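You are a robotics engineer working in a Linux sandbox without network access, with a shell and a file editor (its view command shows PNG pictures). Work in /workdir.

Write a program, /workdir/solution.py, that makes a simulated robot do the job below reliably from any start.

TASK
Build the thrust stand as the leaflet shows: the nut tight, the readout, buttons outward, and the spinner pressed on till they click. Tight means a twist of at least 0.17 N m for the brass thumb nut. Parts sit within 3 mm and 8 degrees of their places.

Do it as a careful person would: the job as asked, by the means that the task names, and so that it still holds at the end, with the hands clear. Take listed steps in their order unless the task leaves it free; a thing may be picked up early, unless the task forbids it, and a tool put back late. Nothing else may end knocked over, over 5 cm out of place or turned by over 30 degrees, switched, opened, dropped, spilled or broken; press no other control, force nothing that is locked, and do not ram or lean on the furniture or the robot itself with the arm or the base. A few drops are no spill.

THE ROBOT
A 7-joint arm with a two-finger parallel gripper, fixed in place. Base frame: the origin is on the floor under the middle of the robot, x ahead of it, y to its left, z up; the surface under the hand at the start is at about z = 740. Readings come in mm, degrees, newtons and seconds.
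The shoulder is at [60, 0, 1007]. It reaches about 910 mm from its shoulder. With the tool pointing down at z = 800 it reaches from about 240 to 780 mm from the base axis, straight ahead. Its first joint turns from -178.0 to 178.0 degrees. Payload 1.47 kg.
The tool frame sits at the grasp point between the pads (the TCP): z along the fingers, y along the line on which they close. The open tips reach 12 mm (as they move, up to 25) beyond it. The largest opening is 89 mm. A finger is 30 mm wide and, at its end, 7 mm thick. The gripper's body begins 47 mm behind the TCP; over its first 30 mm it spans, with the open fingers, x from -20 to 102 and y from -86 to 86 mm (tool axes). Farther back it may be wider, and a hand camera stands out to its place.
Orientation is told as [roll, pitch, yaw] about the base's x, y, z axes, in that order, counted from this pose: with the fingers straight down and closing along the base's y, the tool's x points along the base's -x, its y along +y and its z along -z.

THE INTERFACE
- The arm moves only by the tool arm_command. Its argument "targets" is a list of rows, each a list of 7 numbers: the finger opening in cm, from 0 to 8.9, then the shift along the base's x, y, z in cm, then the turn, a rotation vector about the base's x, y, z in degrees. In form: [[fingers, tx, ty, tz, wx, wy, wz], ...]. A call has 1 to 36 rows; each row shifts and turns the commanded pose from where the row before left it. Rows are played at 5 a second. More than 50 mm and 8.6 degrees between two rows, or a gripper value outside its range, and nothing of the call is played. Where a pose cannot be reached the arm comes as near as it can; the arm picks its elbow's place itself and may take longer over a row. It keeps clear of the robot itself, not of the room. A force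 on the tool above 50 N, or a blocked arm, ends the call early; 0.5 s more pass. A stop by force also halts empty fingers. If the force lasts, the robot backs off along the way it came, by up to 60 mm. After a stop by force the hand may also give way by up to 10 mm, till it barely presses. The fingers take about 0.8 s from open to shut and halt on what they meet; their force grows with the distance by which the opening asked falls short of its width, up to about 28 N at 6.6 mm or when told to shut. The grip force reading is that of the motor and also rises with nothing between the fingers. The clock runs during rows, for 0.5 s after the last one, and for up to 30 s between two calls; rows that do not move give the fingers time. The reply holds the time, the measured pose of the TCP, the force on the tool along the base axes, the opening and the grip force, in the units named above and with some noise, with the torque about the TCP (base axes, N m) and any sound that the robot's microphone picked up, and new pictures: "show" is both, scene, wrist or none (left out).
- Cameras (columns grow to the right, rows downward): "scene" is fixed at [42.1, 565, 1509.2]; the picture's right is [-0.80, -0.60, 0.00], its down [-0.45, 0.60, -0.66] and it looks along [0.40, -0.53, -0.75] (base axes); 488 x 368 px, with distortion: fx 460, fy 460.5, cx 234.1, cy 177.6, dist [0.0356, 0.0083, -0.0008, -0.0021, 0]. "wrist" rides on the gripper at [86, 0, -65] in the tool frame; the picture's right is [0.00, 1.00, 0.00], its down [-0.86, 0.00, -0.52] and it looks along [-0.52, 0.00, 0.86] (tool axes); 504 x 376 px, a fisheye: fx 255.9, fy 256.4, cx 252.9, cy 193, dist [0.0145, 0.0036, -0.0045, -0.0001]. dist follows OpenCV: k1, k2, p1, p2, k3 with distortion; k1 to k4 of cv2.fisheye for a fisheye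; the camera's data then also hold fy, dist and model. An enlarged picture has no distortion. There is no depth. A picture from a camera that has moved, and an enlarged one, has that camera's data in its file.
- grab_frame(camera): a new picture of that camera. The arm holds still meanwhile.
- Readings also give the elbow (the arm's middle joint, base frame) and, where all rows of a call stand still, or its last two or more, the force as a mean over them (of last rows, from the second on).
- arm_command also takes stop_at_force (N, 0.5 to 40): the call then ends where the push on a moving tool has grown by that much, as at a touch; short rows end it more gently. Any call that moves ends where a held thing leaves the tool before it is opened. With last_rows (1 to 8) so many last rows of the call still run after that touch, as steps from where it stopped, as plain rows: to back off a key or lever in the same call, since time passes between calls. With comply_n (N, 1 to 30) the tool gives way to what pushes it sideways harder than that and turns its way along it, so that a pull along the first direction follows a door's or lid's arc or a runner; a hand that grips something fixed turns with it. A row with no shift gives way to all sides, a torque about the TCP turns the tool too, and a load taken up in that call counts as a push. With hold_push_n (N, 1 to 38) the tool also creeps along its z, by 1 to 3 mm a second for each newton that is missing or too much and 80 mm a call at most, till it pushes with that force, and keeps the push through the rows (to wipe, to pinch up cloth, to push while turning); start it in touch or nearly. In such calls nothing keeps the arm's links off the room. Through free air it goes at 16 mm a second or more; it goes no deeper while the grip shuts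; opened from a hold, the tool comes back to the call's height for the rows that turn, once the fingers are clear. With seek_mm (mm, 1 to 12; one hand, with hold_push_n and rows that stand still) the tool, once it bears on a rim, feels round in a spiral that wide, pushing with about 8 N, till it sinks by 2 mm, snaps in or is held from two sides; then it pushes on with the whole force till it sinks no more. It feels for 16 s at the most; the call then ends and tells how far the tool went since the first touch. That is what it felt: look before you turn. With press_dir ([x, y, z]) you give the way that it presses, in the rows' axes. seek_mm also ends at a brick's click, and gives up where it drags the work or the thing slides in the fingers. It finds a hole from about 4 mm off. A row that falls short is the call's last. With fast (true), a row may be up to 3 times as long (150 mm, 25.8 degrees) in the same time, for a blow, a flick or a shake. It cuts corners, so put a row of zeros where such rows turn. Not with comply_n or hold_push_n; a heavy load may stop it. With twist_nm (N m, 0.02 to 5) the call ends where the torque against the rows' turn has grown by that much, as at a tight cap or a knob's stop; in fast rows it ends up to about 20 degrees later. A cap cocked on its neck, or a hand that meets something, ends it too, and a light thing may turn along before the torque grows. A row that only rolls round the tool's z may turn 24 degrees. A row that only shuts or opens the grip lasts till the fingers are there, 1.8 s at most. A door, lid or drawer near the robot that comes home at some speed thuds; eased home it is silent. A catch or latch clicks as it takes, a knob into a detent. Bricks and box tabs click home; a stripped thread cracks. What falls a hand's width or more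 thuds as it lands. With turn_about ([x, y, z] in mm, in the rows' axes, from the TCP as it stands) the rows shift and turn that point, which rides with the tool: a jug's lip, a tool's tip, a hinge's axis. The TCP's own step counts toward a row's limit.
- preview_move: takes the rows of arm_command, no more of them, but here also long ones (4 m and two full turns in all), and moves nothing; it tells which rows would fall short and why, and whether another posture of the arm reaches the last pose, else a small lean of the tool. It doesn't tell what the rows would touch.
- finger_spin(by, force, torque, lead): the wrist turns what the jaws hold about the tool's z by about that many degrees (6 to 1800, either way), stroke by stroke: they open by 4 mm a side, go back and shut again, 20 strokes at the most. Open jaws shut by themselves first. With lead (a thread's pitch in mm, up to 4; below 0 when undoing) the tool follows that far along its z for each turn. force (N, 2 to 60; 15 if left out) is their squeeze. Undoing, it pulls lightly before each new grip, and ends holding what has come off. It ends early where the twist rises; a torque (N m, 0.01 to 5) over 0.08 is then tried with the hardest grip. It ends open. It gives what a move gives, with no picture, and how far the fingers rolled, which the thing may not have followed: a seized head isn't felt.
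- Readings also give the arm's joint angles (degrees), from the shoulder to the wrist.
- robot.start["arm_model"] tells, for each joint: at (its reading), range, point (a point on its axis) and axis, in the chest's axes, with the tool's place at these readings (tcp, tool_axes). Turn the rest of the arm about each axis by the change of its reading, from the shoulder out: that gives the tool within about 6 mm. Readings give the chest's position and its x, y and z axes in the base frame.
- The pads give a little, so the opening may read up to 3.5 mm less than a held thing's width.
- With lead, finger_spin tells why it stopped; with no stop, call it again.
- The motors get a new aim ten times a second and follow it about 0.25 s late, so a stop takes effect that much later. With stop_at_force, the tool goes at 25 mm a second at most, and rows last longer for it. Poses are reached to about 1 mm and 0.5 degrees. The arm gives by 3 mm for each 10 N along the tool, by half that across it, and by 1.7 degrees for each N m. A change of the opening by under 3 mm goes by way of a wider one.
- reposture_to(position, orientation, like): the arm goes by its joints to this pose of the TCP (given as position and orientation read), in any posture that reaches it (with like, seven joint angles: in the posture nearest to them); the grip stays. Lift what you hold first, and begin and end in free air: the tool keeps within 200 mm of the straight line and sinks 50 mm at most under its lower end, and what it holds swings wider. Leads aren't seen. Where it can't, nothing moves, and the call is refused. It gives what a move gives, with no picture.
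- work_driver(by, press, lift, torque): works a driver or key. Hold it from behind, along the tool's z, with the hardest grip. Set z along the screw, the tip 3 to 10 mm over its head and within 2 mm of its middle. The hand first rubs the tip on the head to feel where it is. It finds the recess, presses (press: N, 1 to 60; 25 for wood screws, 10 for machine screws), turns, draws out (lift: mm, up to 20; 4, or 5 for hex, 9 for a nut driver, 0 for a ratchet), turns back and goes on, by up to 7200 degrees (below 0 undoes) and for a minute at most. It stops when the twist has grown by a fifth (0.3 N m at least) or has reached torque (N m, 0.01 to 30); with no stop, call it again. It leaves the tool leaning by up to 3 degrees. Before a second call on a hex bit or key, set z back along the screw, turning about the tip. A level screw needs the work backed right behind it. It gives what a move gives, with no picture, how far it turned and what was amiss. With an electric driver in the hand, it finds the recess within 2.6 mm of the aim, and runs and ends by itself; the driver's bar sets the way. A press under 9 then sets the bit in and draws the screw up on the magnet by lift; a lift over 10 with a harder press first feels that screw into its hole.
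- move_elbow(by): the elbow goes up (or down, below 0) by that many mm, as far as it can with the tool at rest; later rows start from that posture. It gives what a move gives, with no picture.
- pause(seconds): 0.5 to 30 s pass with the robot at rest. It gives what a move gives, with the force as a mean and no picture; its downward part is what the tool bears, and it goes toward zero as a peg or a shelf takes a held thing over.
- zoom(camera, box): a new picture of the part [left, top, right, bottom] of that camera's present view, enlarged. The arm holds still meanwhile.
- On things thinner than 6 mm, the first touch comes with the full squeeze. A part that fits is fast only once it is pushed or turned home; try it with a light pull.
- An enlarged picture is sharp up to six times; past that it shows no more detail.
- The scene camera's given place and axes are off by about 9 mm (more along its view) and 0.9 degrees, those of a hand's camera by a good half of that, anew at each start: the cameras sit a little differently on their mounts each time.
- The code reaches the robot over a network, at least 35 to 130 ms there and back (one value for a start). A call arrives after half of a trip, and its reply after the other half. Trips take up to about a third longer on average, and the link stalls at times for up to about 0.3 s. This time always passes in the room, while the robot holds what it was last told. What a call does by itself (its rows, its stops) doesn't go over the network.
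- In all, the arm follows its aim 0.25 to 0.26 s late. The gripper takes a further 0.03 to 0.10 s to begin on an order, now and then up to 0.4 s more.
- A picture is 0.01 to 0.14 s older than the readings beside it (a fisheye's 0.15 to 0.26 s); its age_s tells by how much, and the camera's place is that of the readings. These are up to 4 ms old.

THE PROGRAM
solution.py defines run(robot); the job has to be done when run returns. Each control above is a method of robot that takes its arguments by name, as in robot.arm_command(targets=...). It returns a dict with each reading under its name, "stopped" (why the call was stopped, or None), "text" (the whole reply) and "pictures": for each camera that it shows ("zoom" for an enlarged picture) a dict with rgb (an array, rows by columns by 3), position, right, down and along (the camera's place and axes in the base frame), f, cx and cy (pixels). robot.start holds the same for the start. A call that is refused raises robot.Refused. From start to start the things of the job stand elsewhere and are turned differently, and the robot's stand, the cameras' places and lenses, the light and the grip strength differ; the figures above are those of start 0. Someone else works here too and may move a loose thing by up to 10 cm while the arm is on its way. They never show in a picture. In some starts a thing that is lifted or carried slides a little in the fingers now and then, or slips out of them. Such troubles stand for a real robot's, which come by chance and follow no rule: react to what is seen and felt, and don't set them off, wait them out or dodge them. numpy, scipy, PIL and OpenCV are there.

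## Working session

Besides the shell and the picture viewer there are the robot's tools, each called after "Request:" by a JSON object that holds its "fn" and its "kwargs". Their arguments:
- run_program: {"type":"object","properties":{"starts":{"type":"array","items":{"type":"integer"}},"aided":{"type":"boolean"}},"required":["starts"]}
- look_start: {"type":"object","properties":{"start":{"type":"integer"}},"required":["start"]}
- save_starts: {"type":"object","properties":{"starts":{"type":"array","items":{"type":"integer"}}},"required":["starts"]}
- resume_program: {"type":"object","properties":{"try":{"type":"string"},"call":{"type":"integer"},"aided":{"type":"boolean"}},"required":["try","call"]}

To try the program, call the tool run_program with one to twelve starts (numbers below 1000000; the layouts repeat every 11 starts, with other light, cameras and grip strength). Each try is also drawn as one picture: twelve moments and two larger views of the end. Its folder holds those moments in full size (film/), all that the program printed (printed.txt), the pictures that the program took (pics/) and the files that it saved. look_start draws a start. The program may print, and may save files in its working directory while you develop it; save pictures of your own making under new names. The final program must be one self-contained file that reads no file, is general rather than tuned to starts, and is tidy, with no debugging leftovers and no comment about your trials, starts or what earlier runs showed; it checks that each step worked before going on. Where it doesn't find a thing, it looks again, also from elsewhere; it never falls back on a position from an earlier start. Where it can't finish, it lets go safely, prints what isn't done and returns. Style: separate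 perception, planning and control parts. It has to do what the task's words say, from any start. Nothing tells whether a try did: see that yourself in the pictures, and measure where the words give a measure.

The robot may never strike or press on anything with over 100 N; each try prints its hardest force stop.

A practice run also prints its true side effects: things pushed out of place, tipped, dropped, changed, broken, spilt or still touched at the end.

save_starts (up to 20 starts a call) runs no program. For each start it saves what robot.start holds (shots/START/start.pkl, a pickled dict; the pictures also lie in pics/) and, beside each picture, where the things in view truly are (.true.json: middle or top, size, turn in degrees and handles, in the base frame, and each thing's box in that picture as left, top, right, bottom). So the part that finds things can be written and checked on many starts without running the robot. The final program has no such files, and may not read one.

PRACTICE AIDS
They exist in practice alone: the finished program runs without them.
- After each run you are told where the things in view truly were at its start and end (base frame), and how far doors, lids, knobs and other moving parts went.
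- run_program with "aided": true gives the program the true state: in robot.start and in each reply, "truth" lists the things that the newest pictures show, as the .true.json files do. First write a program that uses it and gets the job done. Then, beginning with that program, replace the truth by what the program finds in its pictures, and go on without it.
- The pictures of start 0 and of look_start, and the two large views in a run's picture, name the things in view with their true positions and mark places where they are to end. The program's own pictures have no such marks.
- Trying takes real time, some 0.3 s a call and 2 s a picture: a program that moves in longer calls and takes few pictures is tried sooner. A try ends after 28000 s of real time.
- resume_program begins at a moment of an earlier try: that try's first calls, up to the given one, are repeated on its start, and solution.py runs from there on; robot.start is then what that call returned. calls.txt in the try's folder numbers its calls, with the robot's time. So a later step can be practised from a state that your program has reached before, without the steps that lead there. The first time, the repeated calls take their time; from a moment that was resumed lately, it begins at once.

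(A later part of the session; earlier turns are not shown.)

View /tmp/m.png

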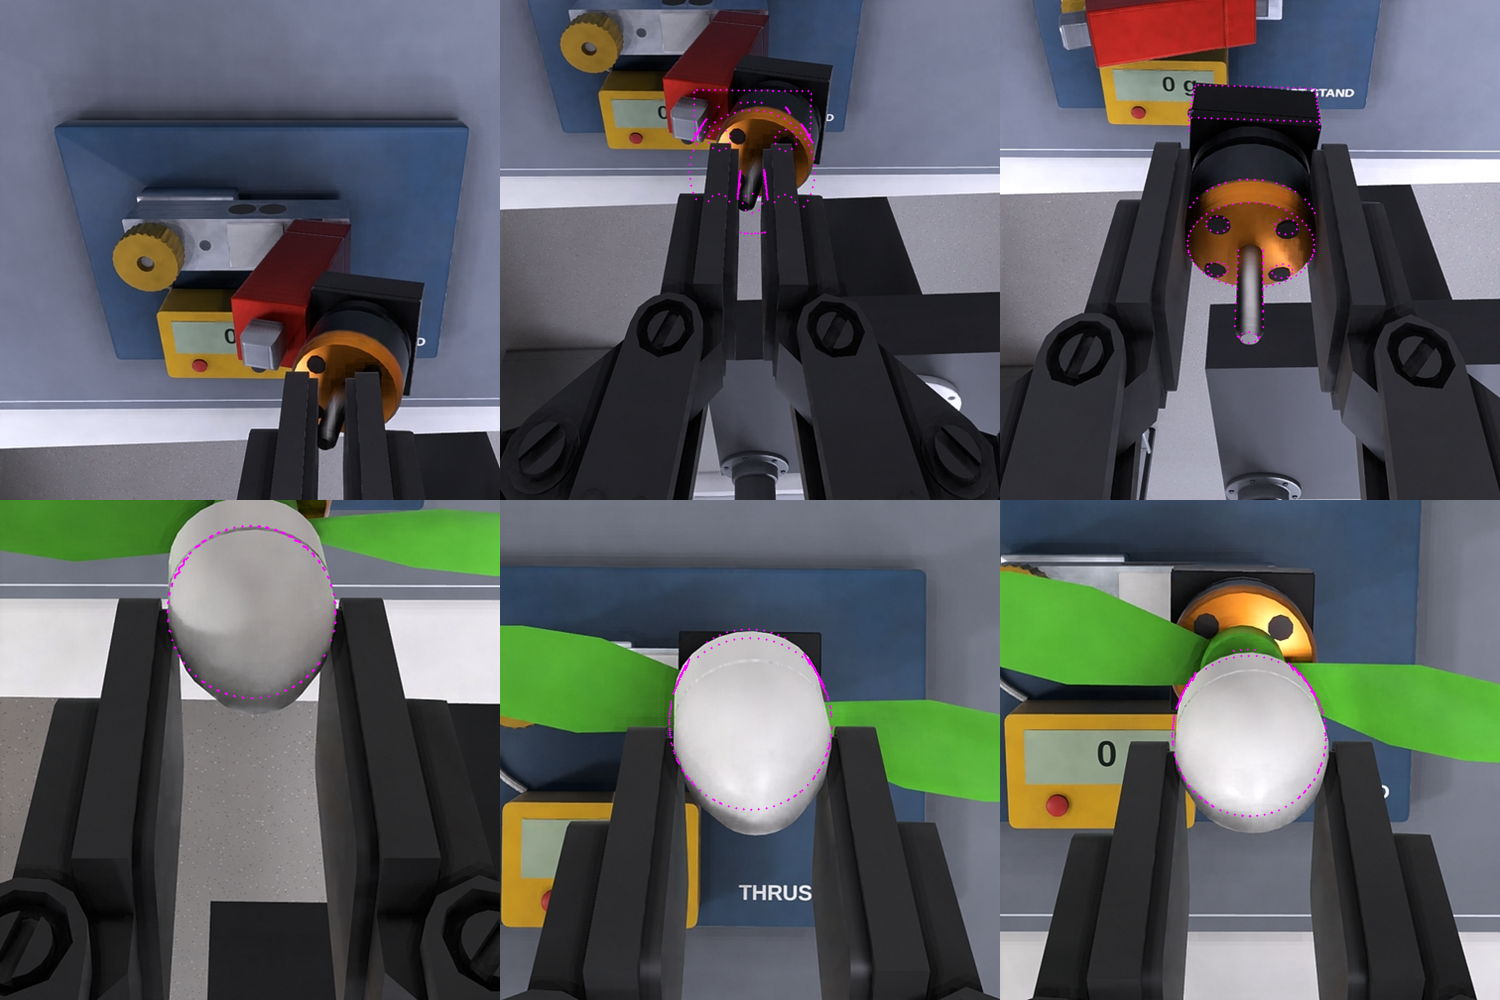

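```bash
cd /workdir && cut -c1-190 runs/015_start2/printed.txt | grep -v -e ' base \[' -e confirm | head -100; echo; cut -c1-190 runs/015_start3/printed.txt | sed -n '/#298/,/#313/p'; echo;  cut -c1-170 runs/015_start4/printed.txt | grep -e sight -e TROUBLE -e held -e 'feel True' -e push -e seek -e note | head -50
```

```text
[  60    42 #29]  flat 0.64 [788.2 262.2 726.6  -0.   -0.  -93. ]
[  93    76 #46] calib [556.3 230.9 748.    0.    0.  -86.6] [ 3.7  2.9 -9.7  0.2  0.9  0.4] [0.7  0.67 0.74 0.65 0.76 0.67] [32, 35, 38, 41, 43, 46]
[  99    76 #46]  flat 0.89 [586.9 232.7 748.    0.   -0.  -86.6]
[ 104    76 #46]  sight propeller 0.74 [657.   56.5 751.    0.    0.  108.4] 3
[ 110    76 #46]  sight motor post 0.66 [432.6 182.3 749.7  31.7 -89.3 -11.9] 3
[ 116    76 #46]  sight readout 0.59 [494.9 438.5 748.9   0.   -0.  -27.3] 3
[ 123    76 #46]  sight motor 0.48 [493.9   7.  747.9   0.    0.   21.1] 3
[ 124    76 #46]  sight thumb nut 0.69 [559.4 375.2 748.7   0.    0.    0.1] 3
[ 173    76 #46]  sight load cell 0.48 [568.1 465.8 748.8  -0.   -0.   85.2] 3
[ 182    76 #46]  sight spinner 0.44 [448.4 471.6 734.   12.8   5.3  -0.3] 3
[ 211   114 #52] inspect readout True [493.8 438.3 748.7  -0.   -0.  -27.4] [0.81 0.6 ] [49, 52] 
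[ 221   120 #58] inspect load cell True [567.8 465.8 748.5   0.   -0.   84.8] [0.66 0.66] [55, 58] 
[ 236   132 #67] inspect spinner True [457.7 469.1 738.2  14.5 -13.7  -1.6] [0.4  0.45 0.4 ] [61, 64, 67] 
[ 237   132 #67] move readout FIT 38 56.0 tilt 0 0 at [ 0.  0. 29.]
[ 246   141 #72]    feel False  err [ 4.41 -5.76 43.58] F [0.4, -0.2, -1.1] T [0.02, 0.03, -0.04] w 55.9 
[ 247   142 #73] TROUBLE the fingers met something on the way to it
readout: the fingers met something on the way to it
[ 253   150 #76] REPOSTURE [ 43.7 -14.9   0.6 110.6  -0.1  84.2   0.2]
[ 267   158 #80] inspect readout False [494.2 438.5 748.   -0.    0.  -27.5] False False 
[ 295   175 #88]  sight readout 0.59 [494.5 382.7 747.6  -0.   -0.  -18.2] 82
[ 298   175 #88]  sight spinner 0.56 [819.7 468.4 756.9 -83.5 -77.9 169.4] 82
[ 315   189 #92] inspect readout True [494.1 383.2 748.3   0.   -0.  -18.2] [0.74 0.79] [90, 92] 
[ 328   198 #96] inspect thumb nut True [559.  375.4 748.3   0.    0.   -0.1] [0.7  0.72] [94, 96] 
[ 328   198 #96] move readout FIT 38 56.0 tilt 0 0 at [ 0.  0. 29.]
[ 339   208 #100]    feel False  err [-0.15  1.35  1.69] F [-0.7, 0.3, 0.2] T [-0.01, -0.02, -0.01] w 56.0 
[ 341   209 #101]    shut 38.0 27.3 [0.1, -0.1, -0.1]
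[ 356   215 #105]  held 105 0.78 0.76 shift [ 0.35 -0.03 -0.36] turn [-0.26 -0.02 -0.04]
[ 359   218 #106]    start off [ 0.2   0.96 14.12] [ 14.  23.  15. 115.  -8.  43. -59.]
[ 362   220 #107]    feel True  err [0. 0. 0.] F [0.2, -2.0, -0.6] T [-0.08, -0.04, -0.01] w 38.0 off [-0.21 -0.44  8.93]
[ 368   223 #109]    push None (9.0, 8) err [0. 0. 0.] F [3.7, 2.5, 0.5] T [0.06, -0.12, 0.0] w 38.0 off [ 0.   -0.37  5.32]
[ 384   232 #110]    note stopped in row 6: it sank and bears again, or is held from two sides; the commanded pose i snap [14.2, 25.0, 14.8, 114.8, -8.6, 42.0, -58.7] 38.0
[ 384   232 #110]    seek None  err [0. 0. 0.] F [1.0, -0.7, -0.2] T [0.12, -0.01, 0.04] w 38.0 off [-0.24 -0.36  0.33]
[ 392   235 #112]    push None (9.0,) err [0. 0. 0.] F [2.8, 1.2, 0.7] T [0.15, -0.12, 0.04] w 38.0 off [-0.24 -0.36  0.33]
[ 405   247 #119] inspect readout True [521.2 248.9 766.    0.    0.  -87. ] [0.77 0.82] [117, 119] [0.18 0.53 0.35]
[ 415   256 #123] inspect load cell True [567.7 465.9 748.5   0.   -0.   84.9] [0.65 0.64] [121, 123] 
[ 416   256 #123] move load cell FIT 22 40.0 tilt 0 0 at [-24.   0.  30.]
[ 426   266 #127]    feel False  err [ 0.55 -0.35 -0.48] F [-0.4, -0.5, 0.2] T [0.05, 0.02, -0.02] w 40.0 
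[ 429   268 #128]    shut 21.9 28.3 [0.9, -0.2, -0.3]
[ 456   278 #132]  held 132 0.57 0.55 shift [ 0.1   0.11 -0.09] turn [ 0.16 -0.22 -0.13]
[ 459   281 #133]    start off [-0.15 -0.78 38.84] [ 22.  28.   6. 100.  -4.  52. -65.]
[ 470   286 #134]    feel True  err [0. 0. 0.] F [-0.3, 1.5, 0.6] T [0.03, 0.0, 0.0] w 21.9 off [ 0.15 -0.58  0.34]
[ 483   298 #141] inspect load cell True [578.5 239.8 776.1   0.    0.  -86.1] [0.74 0.72] [139, 141] [0.63 0.07 0.07]
[ 492   306 #145] inspect thumb nut True [559.  375.2 748.4   0.   -0.    0.1] [0.65 0.71] [143, 145] 
[ 493   306 #145] move thumb nut FIT 24 42.0 tilt 0 0 at [ 0.  0. 29.]
[ 502   318 #149]    feel False  err [ 0.5   2.04 -0.74] F [-0.1, -0.5, 0.7] T [-0.02, 0.0, 0.01] w 41.9 
[ 503   319 #150]    shut 22.2 27.9 [0.3, -0.8, 0.2]
[ 518   328 #154]  held 154 0.56 0.51 shift [-0.95 -0.02  0.63] turn [-0.08 -0.66 -0.  ]
[ 522   330 #155]    start off [ 0.5   0.63 12.9 ] [33. 29. -6. 99.  4. 52. -8.]
[ 527   332 #156]    feel True  err [0. 0. 0.] F [1.1, 0.1, 0.0] T [-0.01, -0.02, 0.01] w 22.2 off [0.14 0.56 0.1 ]
[ 550   344 #163] inspect thumb nut True [575.9 272.2 801.9   0.    0.   -0.2] [0.71 0.7 ] [161, 163] [0.36 5.91 0.  ]
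[ 563   356 #166]    feel False  err [-0.36 -1.14 -0.06] F [-0.3, 0.2, 0.3] T [-0.01, -0.03, -0.04] w 36.7 
[ 685   417 #167]    spin False  err [0. 0. 0.] F [-0.4, 0.0, 0.4] T [0.01, -0.04, 0.01] w 35.6 
[ 824   492 #168]    note the twist at the wrist rose to the torque asked for None [34.1, 30.3, -7.5, 100.0, 5.7, 49.6, 61.6] 36.6
[ 824   492 #168]    spin True  err [0. 0. 0.] F [-1.0, -0.3, -0.4] T [-0.01, 0.0, 0.01] w 36.6 
[ 840   504 #175] inspect thumb nut True [576.  271.9 796.1  -0.    0.   -0.4] [0.69 0.66] [173, 175] [0.12 0.08 0.  ]
[ 853   513 #179] inspect motor post True [432.5 181.8 750.6 -38.9 -90.   58.5] [0.79 0.67] [177, 179] 
[ 858   513 #179] move motor post FIT 22 40.0 tilt 15 75 at [17.  0. 43.]
[ 873   528 #183]    feel True  err [0. 0. 0.] F [0.5, 0.1, 1.6] T [-0.02, 0.0, -0.01] w 40.2 
[ 874   529 #184]    note stopped in row 1: the force on the tool passed its limit at 50 N (the readings are from af None [31.9, 3.4, -9.2, 160.4, -23.8, 1.6, -153.1] 22.2
[ 874   529 #184]    shut 22.2 0.0 [0.0, 0.6, 0.4]
[ 878   531 #185] TROUBLE there is no clear way
motor post: there is no clear way
[ 881   531 #186]  held 186 0.65 0.47 shift [ 0.3  -0.01  0.58] turn [-0.29 -0.29 -0.06]
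[ 898   542 #188]  held 188 0.64 0.43 shift [ 0.16 -0.01  0.87] turn [-0.14 -0.12 -0.17]
[ 904   546 #190]    feel True  err [0. 0. 0.] F [0.5, -0.5, 0.7] T [0.01, -0.01, 0.01] w 22.0 
[ 916   558 #195] REPOSTURE [ 48.  -15.1   1.3 110.8   0.3  84.   -0.5]
[ 927   566 #199] inspect motor post True [ 476.5  427.   748.1    0.     0.  -164.3] [0.72 0.71] [197, 199] 
[ 928   566 #199] move motor post FIT 22 40.0 tilt 0 0 at [ 0.  0. 60.]
[ 937   574 #203]    feel False  err [ 0.65  0.64 -0.08] F [0.3, 0.0, 0.8] T [0.03, 0.02, 0.0] w 39.8 
[ 939   575 #204]    shut 22.0 27.9 [0.4, -0.1, 1.1]
[ 954   583 #208]  held 208 0.57 0.47 shift [ 0.38  0.06 -0.7 ] turn [-0.62 -0.18  0.09]
[ 957   586 #209]    start off [-0.38  1.39 17.03] [ 41.  24. -22. 103.  11.  56.  11.]
[ 960   587 #210]    feel True  err [0. 0. 0.] F [-0.7, 0.0, -0.6] T [-0.03, 0.01, 0.0] w 22.0 off [-0.37  0.89  8.73]
[ 968   591 #212]    push None (9.0, 8) err [0. 0. 0.] F [1.8, 1.1, 2.6] T [0.07, -0.09, 0.04] w 22.0 off [-0.87  0.22 -0.17]
[ 983   603 #219] inspect motor post True [580.3 207.8 795.8   0.   -0.  -86. ] [0.69 0.73] [217, 219] [ 0.37 -0.29  0.1 ]
[ 994   611 #223] inspect motor True [493.2   6.8 747.8  -0.   -0.   21.6] [0.69 0.67] [221, 223] 
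[ 995   611 #223] move motor FIT 30 48.0 tilt 0 0 at [ 0.  0. 28.]
[1007   622 #227]    feel False  err [ 0.5  -0.74  0.7 ] F [-1.1, 0.8, -0.2] T [0.05, -0.01, 0.0] w 48.0 
[1009   623 #228]    shut 30.0 28.1 [-0.4, -0.3, -0.5]
[1028   631 #232]  held 232 0.48 0.49 shift [ 0.2  -0.07 -0.09] turn [-0.1  -0.39 -0.04]
[1031   633 #233]    start off [-0.63 -1.49 15.23] [ 33.  21. -13. 101.   5.  58.  14.]
[1036   636 #234]    feel True  err [0. 0. 0.] F [0.1, 0.9, 0.7] T [0.01, -0.03, 0.0] w 30.0 off [ 0.57 -0.39  0.33]
[1050   648 #241] inspect motor True [581.  208.  855.8  -0.    0.   93.9] [0.65 0.67] [239, 241] [ 0.73 -0.01  0.12]
[1061   658 #245] inspect propeller True [656.7  56.4 751.6   0.    0.  108.4] [0.69 0.64] [243, 245] 
[1061   658 #245] move propeller FIT 14.8 32.8 tilt 0 0 at [ 0.  0. 27.]
[1072   670 #249]    feel False  err [-2.03 -0.22  0.8 ] F [0.3, -0.1, 0.6] T [-0.02, -0.01, 0.01] w 32.7 
[1074   671 #250]    shut 15.4 28.1 [3.0, 0.2, -0.5]
[1093   679 #254]  held 254 0.45 0.44 shift [-0.16  0.   -0.5 ] turn [-0.15  0.41 -0.01]
[1096   682 #255]    start off [-0.34 -0.91 23.64] [ 14.  18.   9.  97.  -3.  65. -70.]
[1103   685 #256]    feel True  err [0. 0. 0.] F [-1.0, -1.1, -0.3] T [-0.02, 0.04, -0.01] w 15.4 off [-0.09 -0.01  0.33]
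[1120   697 #263] inspect propeller True [580.9 208.3 894.    0.   -0.   93.3] [0.67 0.6 ] [261, 263] [0.26 0.5  0.01]
[1120   697 #263] inspect spinner False [819.7 468.4 756.9 -83.5 -77.9 169.4] False False 
[1146   716 #269]  sight spinner 0.41 [599.3 158.8 754.7  90.  -78.   90.9] 265
[1146   716 #269] inspect spinner False [599.3 158.8 754.7  90.  -78.   90.9] False False 
[1152   716 #269]  sight spinner 0.36 [686.2 492.4 739.2   3.5 -78.  -90. ] 265
[1187   753 #276] inspect spinner False [686.2 492.4 739.2   3.5 -78.  -90. ] False False 
[1259   794 #296]  sight spinner 0.38 [ 434.4  466.5  742.1  -30.7  -67.  -145.1] 278
[1306   828 #302] inspect spinner False [ 434.4  466.5  742.1  -30.7  -67.  -145.1] False False 
[1315   828 #302]  sight spinner 0.35 [468.3 -15.8 748.4  90.  -89.9  91.8] 278
[1340   848 #306] inspect spinner False [468.3 -15.8 748.4  90.  -89.9  91.8] False False 

[1542   880 #298]  held 298 0.47 0.47 shift [ 0.08 -0.22 -0.03] turn [ 0.01 -0.33 -0.  ]
[1556   887 #300]  held 300 0.62 0.59 shift [ 0.52 -0.22 -0.63] turn [ 0.06 -0.28  0.  ]
[1565   891 #302]    feel True  err [0. 0. 0.] F [-0.1, -1.3, 0.8] T [-0.01, 0.0, -0.04] w 19.6 off [  32.31 -174.78 -157.67]
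[1584   905 #310] inspect spinner True [609.9  29.5 747.5  -0.    0.  -27.5] [0.63 0.61] [308, 310] 
[1584   905 #310] move spinner FIT 20 38.0 tilt 0 0 at [ 0.  0. 27.]
[1593   911 #313]  confirm True [609.9  29.6 747.4  -0.    0.  -27.4] [0.63 0.62 0.59]

[  95    72 #34]  sight propeller 0.72 [568.   77.6 751.9  -0.    0.  103.5] 2
[  98    72 #34]  sight motor post 0.62 [467.7 443.5 747.1  -0.    0.    1.5] 2
[ 101    72 #34]  sight readout 0.72 [447.5 534.1 745.8  -4.9   7.9  57.3] 2
[ 106    72 #34]  sight motor 0.5 [386.8 420.  747.7   0.    0.   33.8] 2
[ 107    72 #34]  sight thumb nut 0.69 [650.3 399.3 747.3  -0.   -0.   -0.4] 2
[ 112    72 #34]  sight load cell 0.58 [579.6 487.4 747.8  -0.    0.  -70.2] 2
[ 136    72 #34]  sight spinner 0.45 [473.8 370.2 747.7   0.   -0.    0.2] 2
[ 211   139 #51]  held 51 0.65 0.33 shift [-0.21  0.18 -1.06] turn [-0.09  0.    0.08]
[ 219   144 #53]    feel True  err [0. 0. 0.] F [-0.6, -0.2, -1.1] T [-0.04, 0.03, -0.01] w 38.3 off [0.11 0.4  8.28]
[ 227   147 #55]    push None (9.0, 8) err [0. 0. 0.] F [1.7, 0.7, 1.1] T [0.03, -0.07, -0.02] w 38.3 off [0.17 0.4  5.78]
[ 245   155 #56]    note stopped in row 6: it sank and bears again, or is held from two sides; the commanded pose i snap [59.8, 19.7, -23.6, 125.0, 13.0, 37.5, 118.2] 38.
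[ 245   155 #56]    seek None  err [0. 0. 0.] F [1.7, 0.3, 0.1] T [0.23, -0.02, 0.06] w 38.3 off [-0.2   0.4   0.69]
[ 254   159 #58]    push None (9.0,) err [0. 0. 0.] F [1.1, 2.6, 1.4] T [0.24, -0.06, 0.08] w 38.3 off [-0.28  0.41  0.73]
[ 323   205 #79]  held 79 0.37 0.25 shift [ 0.59  0.25 -0.24] turn [ 0.02 -0.1   0.28]
[ 330   209 #81]    feel True  err [0. 0. 0.] F [0.2, -0.6, 0.2] T [0.03, 0.02, 0.03] w 21.8 off [ 0.9   0.81 32.66]
[ 343   214 #83]    push None (9.0, 16) err [0. 0. 0.] F [0.3, 0.9, 1.7] T [0.11, -0.02, 0.0] w 21.8 off [-0.77  0.5  29.71]
[ 354   219 #84]    note stopped in row 6: it sank and bears again, or is held from two sides; the commanded pose i None [34.8, 17.3, -7.1, 122.1, 9.4, 38.1, -66.9] 21.8
[ 354   219 #84]    seek None  err [0. 0. 0.] F [0.9, 0.4, 1.3] T [-0.14, 0.02, -0.04] w 21.8 off [-0.56 -0.68 15.48]
[ 361   222 #86]    push None (9.0,) err [0. 0. 0.] F [2.5, 1.6, 0.9] T [-0.28, -0.03, -0.13] w 21.8 off [-0.21 -0.34 14.65]
[ 367   226 #88]  held 88 0.39 0.3 shift [ 0.53  0.22 -0.66] turn [-0.11  0.43  0.39]
[ 373   230 #90]    feel True  err [0. 0. 0.] F [1.2, -0.8, -1.3] T [-0.05, -0.02, -0.08] w 21.8 off [-0.29 -0.36 24.74]
[ 382   235 #92]    push None (9.0, 14) err [0. 0. 0.] F [2.3, 1.1, -0.5] T [0.03, -0.07, -0.08] w 21.8 off [-0.29 -0.51  0.31]
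[ 438   282 #113]  held 113 0.64 0.56 shift [-0.52  0.18  0.17] turn [ 0.17 -0.53  0.  ]
[ 445   287 #115]    feel True  err [0. 0. 0.] F [0.3, -0.5, 0.1] T [-0.01, 0.0, -0.01] w 24.3 off [-0.06 -0.28 -0.34]
[ 739   448 #127]    note the twist at the wrist rose to the torque asked for None [46.4, 23.4, -13.8, 111.7, 9.1, 45.6, 90.7] 35.5
[ 825   505 #155]  held 155 0.58 0.38 shift [-0.48  0.15 -0.39] turn [ 0.17  0.13 -0.06]
[ 835   510 #157]    feel True  err [0. 0. 0.] F [0.2, -0.7, 0.1] T [-0.04, 0.01, 0.03] w 22.3 off [ 0.08  0.25 -0.23]
[ 899   554 #178]  held 178 0.47 0.45 shift [ 0.31  0.16 -0.14] turn [ 0.1  -0.41  0.09]
[ 907   560 #180]    feel True  err [0. 0. 0.] F [0.6, 0.1, 0.6] T [0.0, 0.02, 0.01] w 30.2 off [ 0.07  0.11 -0.19]
[ 962   598 #200]  held 200 0.38 0.35 shift [ 0.15  0.04 -0.6 ] turn [-0.14  0.24  0.09]
[ 972   604 #202]    feel True  err [0. 0. 0.] F [0.6, 0.4, 0.3] T [0.02, 0.02, 0.01] w 15.0 off [-0.18 -0.51  0.31]
[1027   645 #222]  held 222 0.41 0.36 shift [-0.68  0.16 -0.12] turn [ 0.05 -0.03  0.  ]
[1033   650 #224]    feel True  err [0. 0. 0.] F [0.5, -0.9, 0.9] T [-0.04, 0.03, 0.0] w 20.4 off [0.67 0.05 0.58]
[1039   652 #225]    note  snap [11.8, 8.7, 17.0, 113.9, -3.3, 56.4, 2.1] 20.4
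[1043   653 #226]    push None (25,) err [0. 0. 0.] F [1.8, 1.2, 2.6] T [0.11, -0.14, 0.01] w 20.4 off [-0.19 -0.72 -2.62]
[1045   655 #227]    note  pop [11.9, 8.8, 17.0, 113.5, -3.1, 58.4, 2.1] 29.4
[1064   673 #236]    feel True  err [0. 0. 0.] F [-0.3, 0.2, 1.1] T [0.02, 0.01, 0.01] w 0.0 
[1069   675 #237]    note  snap [6.9, 7.4, 21.9, 111.5, -3.4, 59.9, -58.1] 0.0
[1072   677 #238]    push None (35, 10) err [0. 0. 0.] F [0.6, -0.1, 3.7] T [-0.03, -0.01, 0.01] w 0.0 
```

View /workdir/runs/015_start2/film.png

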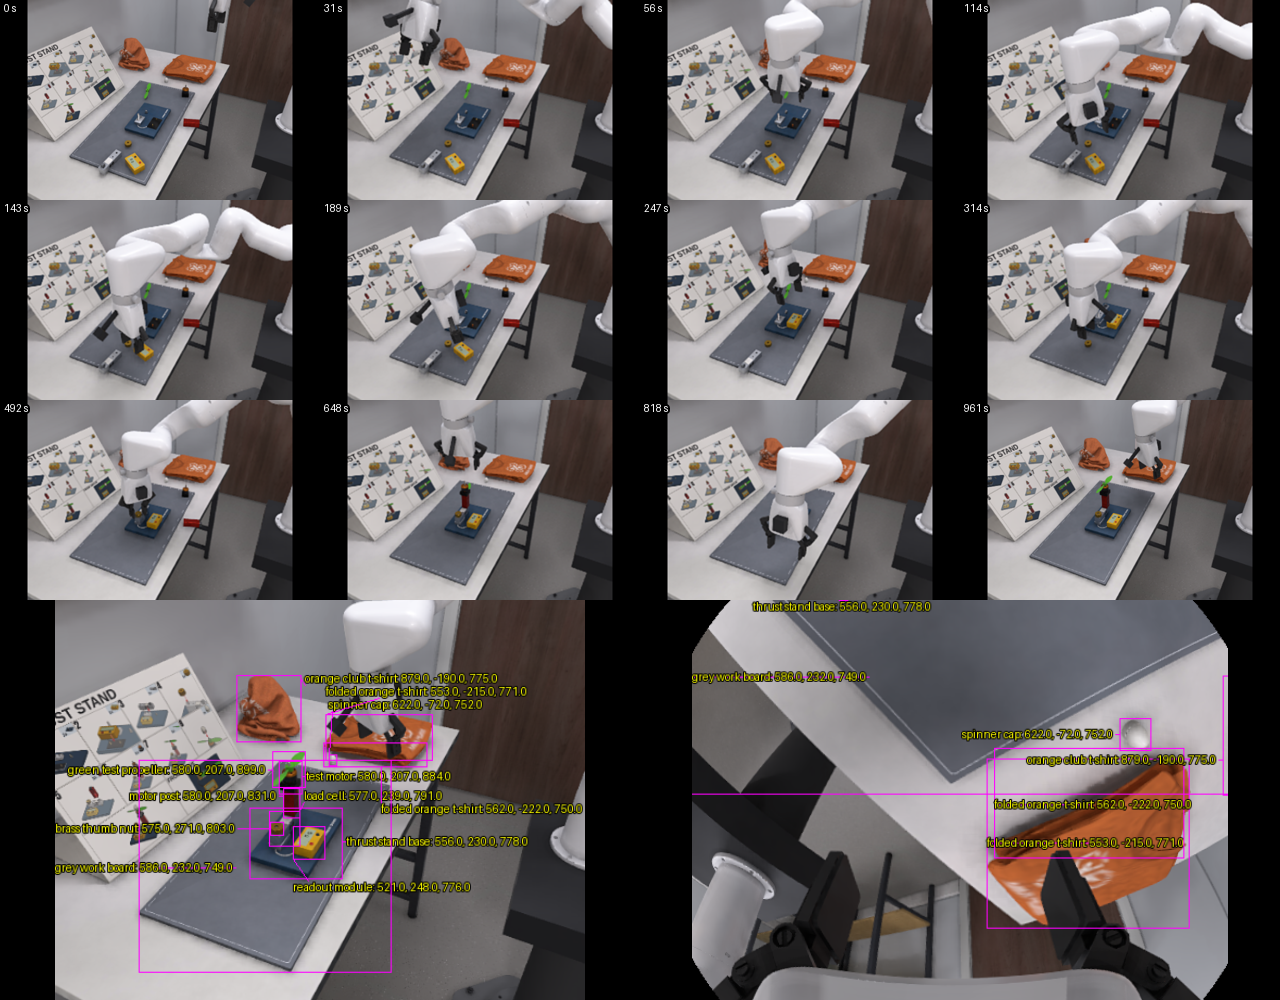

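```bash
cd /workdir; ls; wc -l src/*.py dev/*; cat src/a_head.py src/b_shape.py
```

```text
dev
pics
runs
shots
solution.py
src
start0
    87 src/a_head.py
   163 src/b_shape.py
   252 src/c_kit.py
   579 src/d_see.py
   329 src/e_plan.py
   555 src/f_act.py
     5 dev/build.sh
     1 dev/cal0.pkl
     2 dev/cal1.pkl
     3 dev/cal2.pkl
    12 dev/cals.pkl
    73 dev/debug.py
    70 dev/exp_a.py
    74 dev/exp_b.py
    49 dev/explib.py
    17 dev/fing.py
    18 dev/leaf.py
    41 dev/lib.py
    68 dev/measure.py
    21 dev/measure2.py
    28 dev/measure3.py
     4 dev/parts0.pkl
    67 dev/pshapes.py
     9 dev/sub.py
    29 dev/t_plan.py
    21 dev/t_spots.py
    13 dev/t_survey.py
    83 dev/tri0.py
  2673 total
"""Builds the thrust stand of the leaflet with one arm and its wrist camera.

The file has four parts: models (the shapes of the kit, the room and the hand), perception (fits those
shapes to pictures), planning (grips, set-downs and clear ways) and control (motions, fitting, checks).
Lengths are in mm, angles in degrees and forces in N; a pose is a 4 x 4 matrix in the base frame.
"""
from contextlib import suppress
from dataclasses import dataclass, field
from functools import cache
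from itertools import islice, product

import cv2
import numpy as np
from scipy.spatial import cKDTree
from scipy.spatial.transform import Rotation

# ======================================================================================================
# Geometry
# ======================================================================================================

X, Y, Z = np.eye(3)
TOOL_DOWN = np.diag([-1.0, 1.0, -1.0])


def unit(v):
    v = np.asarray(v, float)
    return v / (np.linalg.norm(v, axis=-1, keepdims=True) + 1e-12)


def turn(vector):
    """The rotation matrix of a rotation vector in degrees."""
    return Rotation.from_rotvec(np.radians(vector)).as_matrix()


def turn_of(matrix):
    """The rotation vector, in degrees, of a rotation matrix."""
    return Rotation.from_matrix(matrix).as_rotvec(degrees=True)


def pose(rotation=np.eye(3), origin=(0, 0, 0)):
    result = np.eye(4)
    result[:3, :3], result[:3, 3] = rotation, origin
    return result


def inverse(frame):
    return pose(frame[:3, :3].T, -frame[:3, :3].T @ frame[:3, 3])


def apply(frame, points):
    return np.asarray(points, float) @ frame[:3, :3].T + frame[:3, 3]


def shifted(frame, offset):
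    return pose(frame[:3, :3], frame[:3, 3] + offset)


def nudged(frame, step, pivot=(0, 0, 0)):
    """The frame after a shift step[:3] and a turn step[3:] about a pivot, all in its own axes."""
    rotation = turn(step[3:])
    return frame @ pose(rotation, step[:3] + pivot - rotation @ pivot)


def angle_between(a, b):
    return float(np.degrees(np.arccos(np.clip(unit(a) @ unit(b), -1, 1))))


def aligning(a, b):
    """The smallest rotation that takes direction a to direction b."""
    axis = np.cross(a, b)
    if np.linalg.norm(axis) < 1e-9:
        axis = np.cross(a, X if abs(unit(a)[0]) < 0.9 else Y)
    return turn(unit(axis) * angle_between(a, b))


def heading(vector):
    return float(np.degrees(np.arctan2(vector[1], vector[0])))


def wrapped(angle):
    return (angle + 180.0) % 360.0 - 180.0


def facing(angle):
    return np.array([np.cos(np.radians(angle)), np.sin(np.radians(angle)), 0.0])


# ======================================================================================================
# Models
# ======================================================================================================

COLOURS = ("yellow", "orange", "red", "green", "blue", "black", "light")


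def rectangle(x, y, length, width):
    return np.array([x, y]) + np.array([[1, -1], [1, 1], [-1, 1], [-1, -1]]) * [length / 2, width / 2]


def circle(x, y, radius, count=16):
    angles = np.arange(count) * 2 * np.pi / count
    return np.array([x, y]) + radius * np.c_[np.cos(angles), np.sin(angles)]


def lifted(outline, z):
    return np.c_[outline, np.full(len(outline), z)]


def box_planes(middle, size):
    """A box as rows (normal, offset) of the planes that bound it."""
    return np.array([np.r_[side * axis, side * axis @ middle + axis @ size / 2]
                     for axis in (X, Y, Z) for side in (1, -1)])


class Shape:
    """A rigid thing as convex solids, with samples of its edges, curved faces and colours.

    Solids hide what is behind them; bulk only keeps the hand away.
    """

    def __init__(self, spacing):
        self.spacing = spacing
        self.solids, self.bulk, self.edges, self.curved, self.patches = [], [], [], [], []

    def _spread(self, a, b, spacing):
        count = max(1, int(round(np.linalg.norm(b - a) / spacing)))
        return a + (b - a) * ((np.arange(count) + 0.5) / count)[:, None]

    def edge(self, a, b, normal, other_normal):
        a, b = np.asarray(a, float), np.asarray(b, float)
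        for point in self._spread(a, b, self.spacing):
            self.edges.append(np.r_[point, unit(b - a), normal, other_normal])

    def mark(self, outline, normal, colour=None):
        """A closed outline drawn on a flat face."""
        normal = unit(normal)
        for a, b in zip(outline, np.roll(outline, -1, 0)):
            self.edge(a, b, normal, normal)
        if colour:
            middle = outline.mean(0)
            spots = middle + 0.45 * (outline[::max(1, len(outline) // 4)] - middle)
            self.paint(spots, normal, colour)

    def paint(self, points, normal, colour):
        for point in np.atleast_2d(points):
            self.patches.append(np.r_[point, normal, COLOURS.index(colour)])

    def box(self, x, y, length, width, low, high, colour=None, corner=0.0):
        """An upright box whose upright edges are rounded by corner."""
        corners = rectangle(x, y, length - 2 * corner, width - 2 * corner)
        normals = [X, Y, -X, -Y]
        for index, normal in enumerate(normals):
            ends = [np.r_[corners[(index + k) % 4], 0] + corner * normal for k in (0, 1)]
            self.edge(ends[0] + low * Z, ends[1] + low * Z, normal, -Z)
            self.edge(ends[0] + high * Z, ends[1] + high * Z, normal, Z)
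            pivot = np.r_[corners[(index + 1) % 4], 0]
            if corner < 1.5:
                following = normals[(index + 1) % 4]
                at = pivot + 0.8 * corner * (normal + following)
                self.edge(at + low * Z, at + high * Z, normal, following)
            else:
                for angle in np.arange(3, 90, 6) + 90 * index:
                    self._curved_line(pivot + corner * facing(angle) + low * Z, (high - low) * Z, facing(angle))
            if colour:
                for along, up in product((0.15, 0.85), (0.3, 0.7)):
                    spot = ends[0] + along * (ends[1] - ends[0]) + (low + up * (high - low)) * Z
                    self.paint(spot, normal, colour)
        planes = list(box_planes((x, y, (low + high) / 2), (length, width, high - low)))
        for index in range(4 if corner >= 1.5 else 0):
            normal = facing(45 + 90 * index)
            planes.append(np.r_[normal, normal[:2] @ corners[(index + 1) % 4] + corner])
        self.solids.append(np.array(planes))

    def _curved_line(self, start, run, normal):
        for point in self._spread(start, start + run, self.spacing):
            self.curved.append(np.r_[point, normal])

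    def lathe(self, x, y, profile, colour=None, rims=(0, -1)):
        """A convex solid of revolution; profile lists (radius, height) upward, rims its visible rings."""
        axis = np.array([x, y, 0.0])
        profile = np.array(profile, float)
        steps = np.diff(profile, axis=0)
        slopes = unit(np.c_[steps[:, 1], -steps[:, 0]])
        planes = [np.r_[Z, profile[-1, 1]], np.r_[-Z, -profile[0, 1]]]
        for (radius, z), step, slope in zip(profile, steps, slopes):
            for angle in range(0, 360, 6):
                out = facing(angle)
                start, normal = axis + radius * out + z * Z, slope[0] * out + slope[1] * Z
                run = step[0] * out + step[1] * Z
                self._curved_line(start, run, normal)
                if angle % 30 == 0:
                    planes.append(np.r_[normal, normal @ start])
                    if colour and np.linalg.norm(step) > 3:
                        self.paint(start + run / 2, normal, colour)
        self.solids.append(np.array(planes))
        beside = np.r_[[[0, -1]], slopes, [[0, 1]]]
        for index in np.array(rims, int) % len(profile):
            radius, z = profile[index]
            count = max(8, int(round(2 * np.pi * radius / self.spacing)))
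            for angle in np.arange(count) * 360 / count:
                out = facing(angle)
                normals = [n[0] * out + n[1] * Z for n in beside[index:index + 2]]
                self.edges.append(np.r_[axis + radius * out + z * Z, facing(angle + 90), normals[0], normals[1]])

    def done(self):
        self.edges = np.array(self.edges).reshape(-1, 12)
        self.curved = np.array(self.curved).reshape(-1, 6)
        self.patches = np.array(self.patches).reshape(-1, 7)
        self.points = np.r_[self.edges[:, :3], self.curved[::5, :3]]
        self.low, self.high = self.points.min(0), self.points.max(0)
        self.middle = (self.low + self.high) / 2
        self.radius = float(np.linalg.norm(self.points - self.middle, axis=1).max())
        self.planes = np.concatenate(self.solids + self.bulk)
        self.firsts = np.cumsum([0] + [len(planes) for planes in self.solids + self.bulk])[:-1]
        return self

    def distance(self, points):
        """A lower bound on the distance of points, in the shape's frame, from the shape."""
        return np.maximum.reduceat(self.planes[:, :3] @ np.transpose(points) - self.planes[:, 3:], self.firsts).min(0)

    def hides(self, eye, points):
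        """Which points lie behind the shape as seen from eye, all in the shape's frame."""
        room = self.planes[:, 3] - 0.3 - self.planes[:, :3] @ eye
        rate = self.planes[:, :3] @ (points - eye).T + 1e-9
        reach = room[:, None] / rate
        enter = np.maximum.reduceat(np.where(rate < 0, reach, 0), self.firsts)
        leave = np.minimum.reduceat(np.where(rate > 0, reach, 1), self.firsts)
        return (np.maximum(enter, 0) < np.minimum(leave, 1))[:len(self.solids)].any(0)

    def outline(self, eye, samples=None):
        """Points and directions of the edges and silhouettes that show from eye; samples thins them out."""
        edges, curved = self.edges, self.curved
        sight = unit(eye - edges[:, :3])
        edges = edges[np.maximum((sight * edges[:, 6:9]).sum(1), (sight * edges[:, 9:12]).sum(1)) > 0.1]
        sight = unit(eye - curved[:, :3])
        rim = np.abs((sight * curved[:, 3:6]).sum(1)) < 0.055
        points = np.r_[edges[:, :3], curved[rim, :3]]
        tangents = np.r_[edges[:, 3:6], unit(np.cross(curved[rim, 3:6], sight[rim]))]
        if samples and len(points) > samples:
            chosen = np.linspace(0, len(points) - 1, samples).astype(int)
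            points, tangents = points[chosen], tangents[chosen]
        shown = ~self.hides(eye, points)
        return points[shown], tangents[shown]

    def colours(self, eye):
        """Points and colour numbers of the patches that show from eye."""
        patches = self.patches[(unit(eye - self.patches[:, :3]) * self.patches[:, 3:6]).sum(1) > 0.3]
        patches = patches[~self.hides(eye, patches[:, :3])]
        return patches[:, :3], patches[:, 6].astype(int)
```

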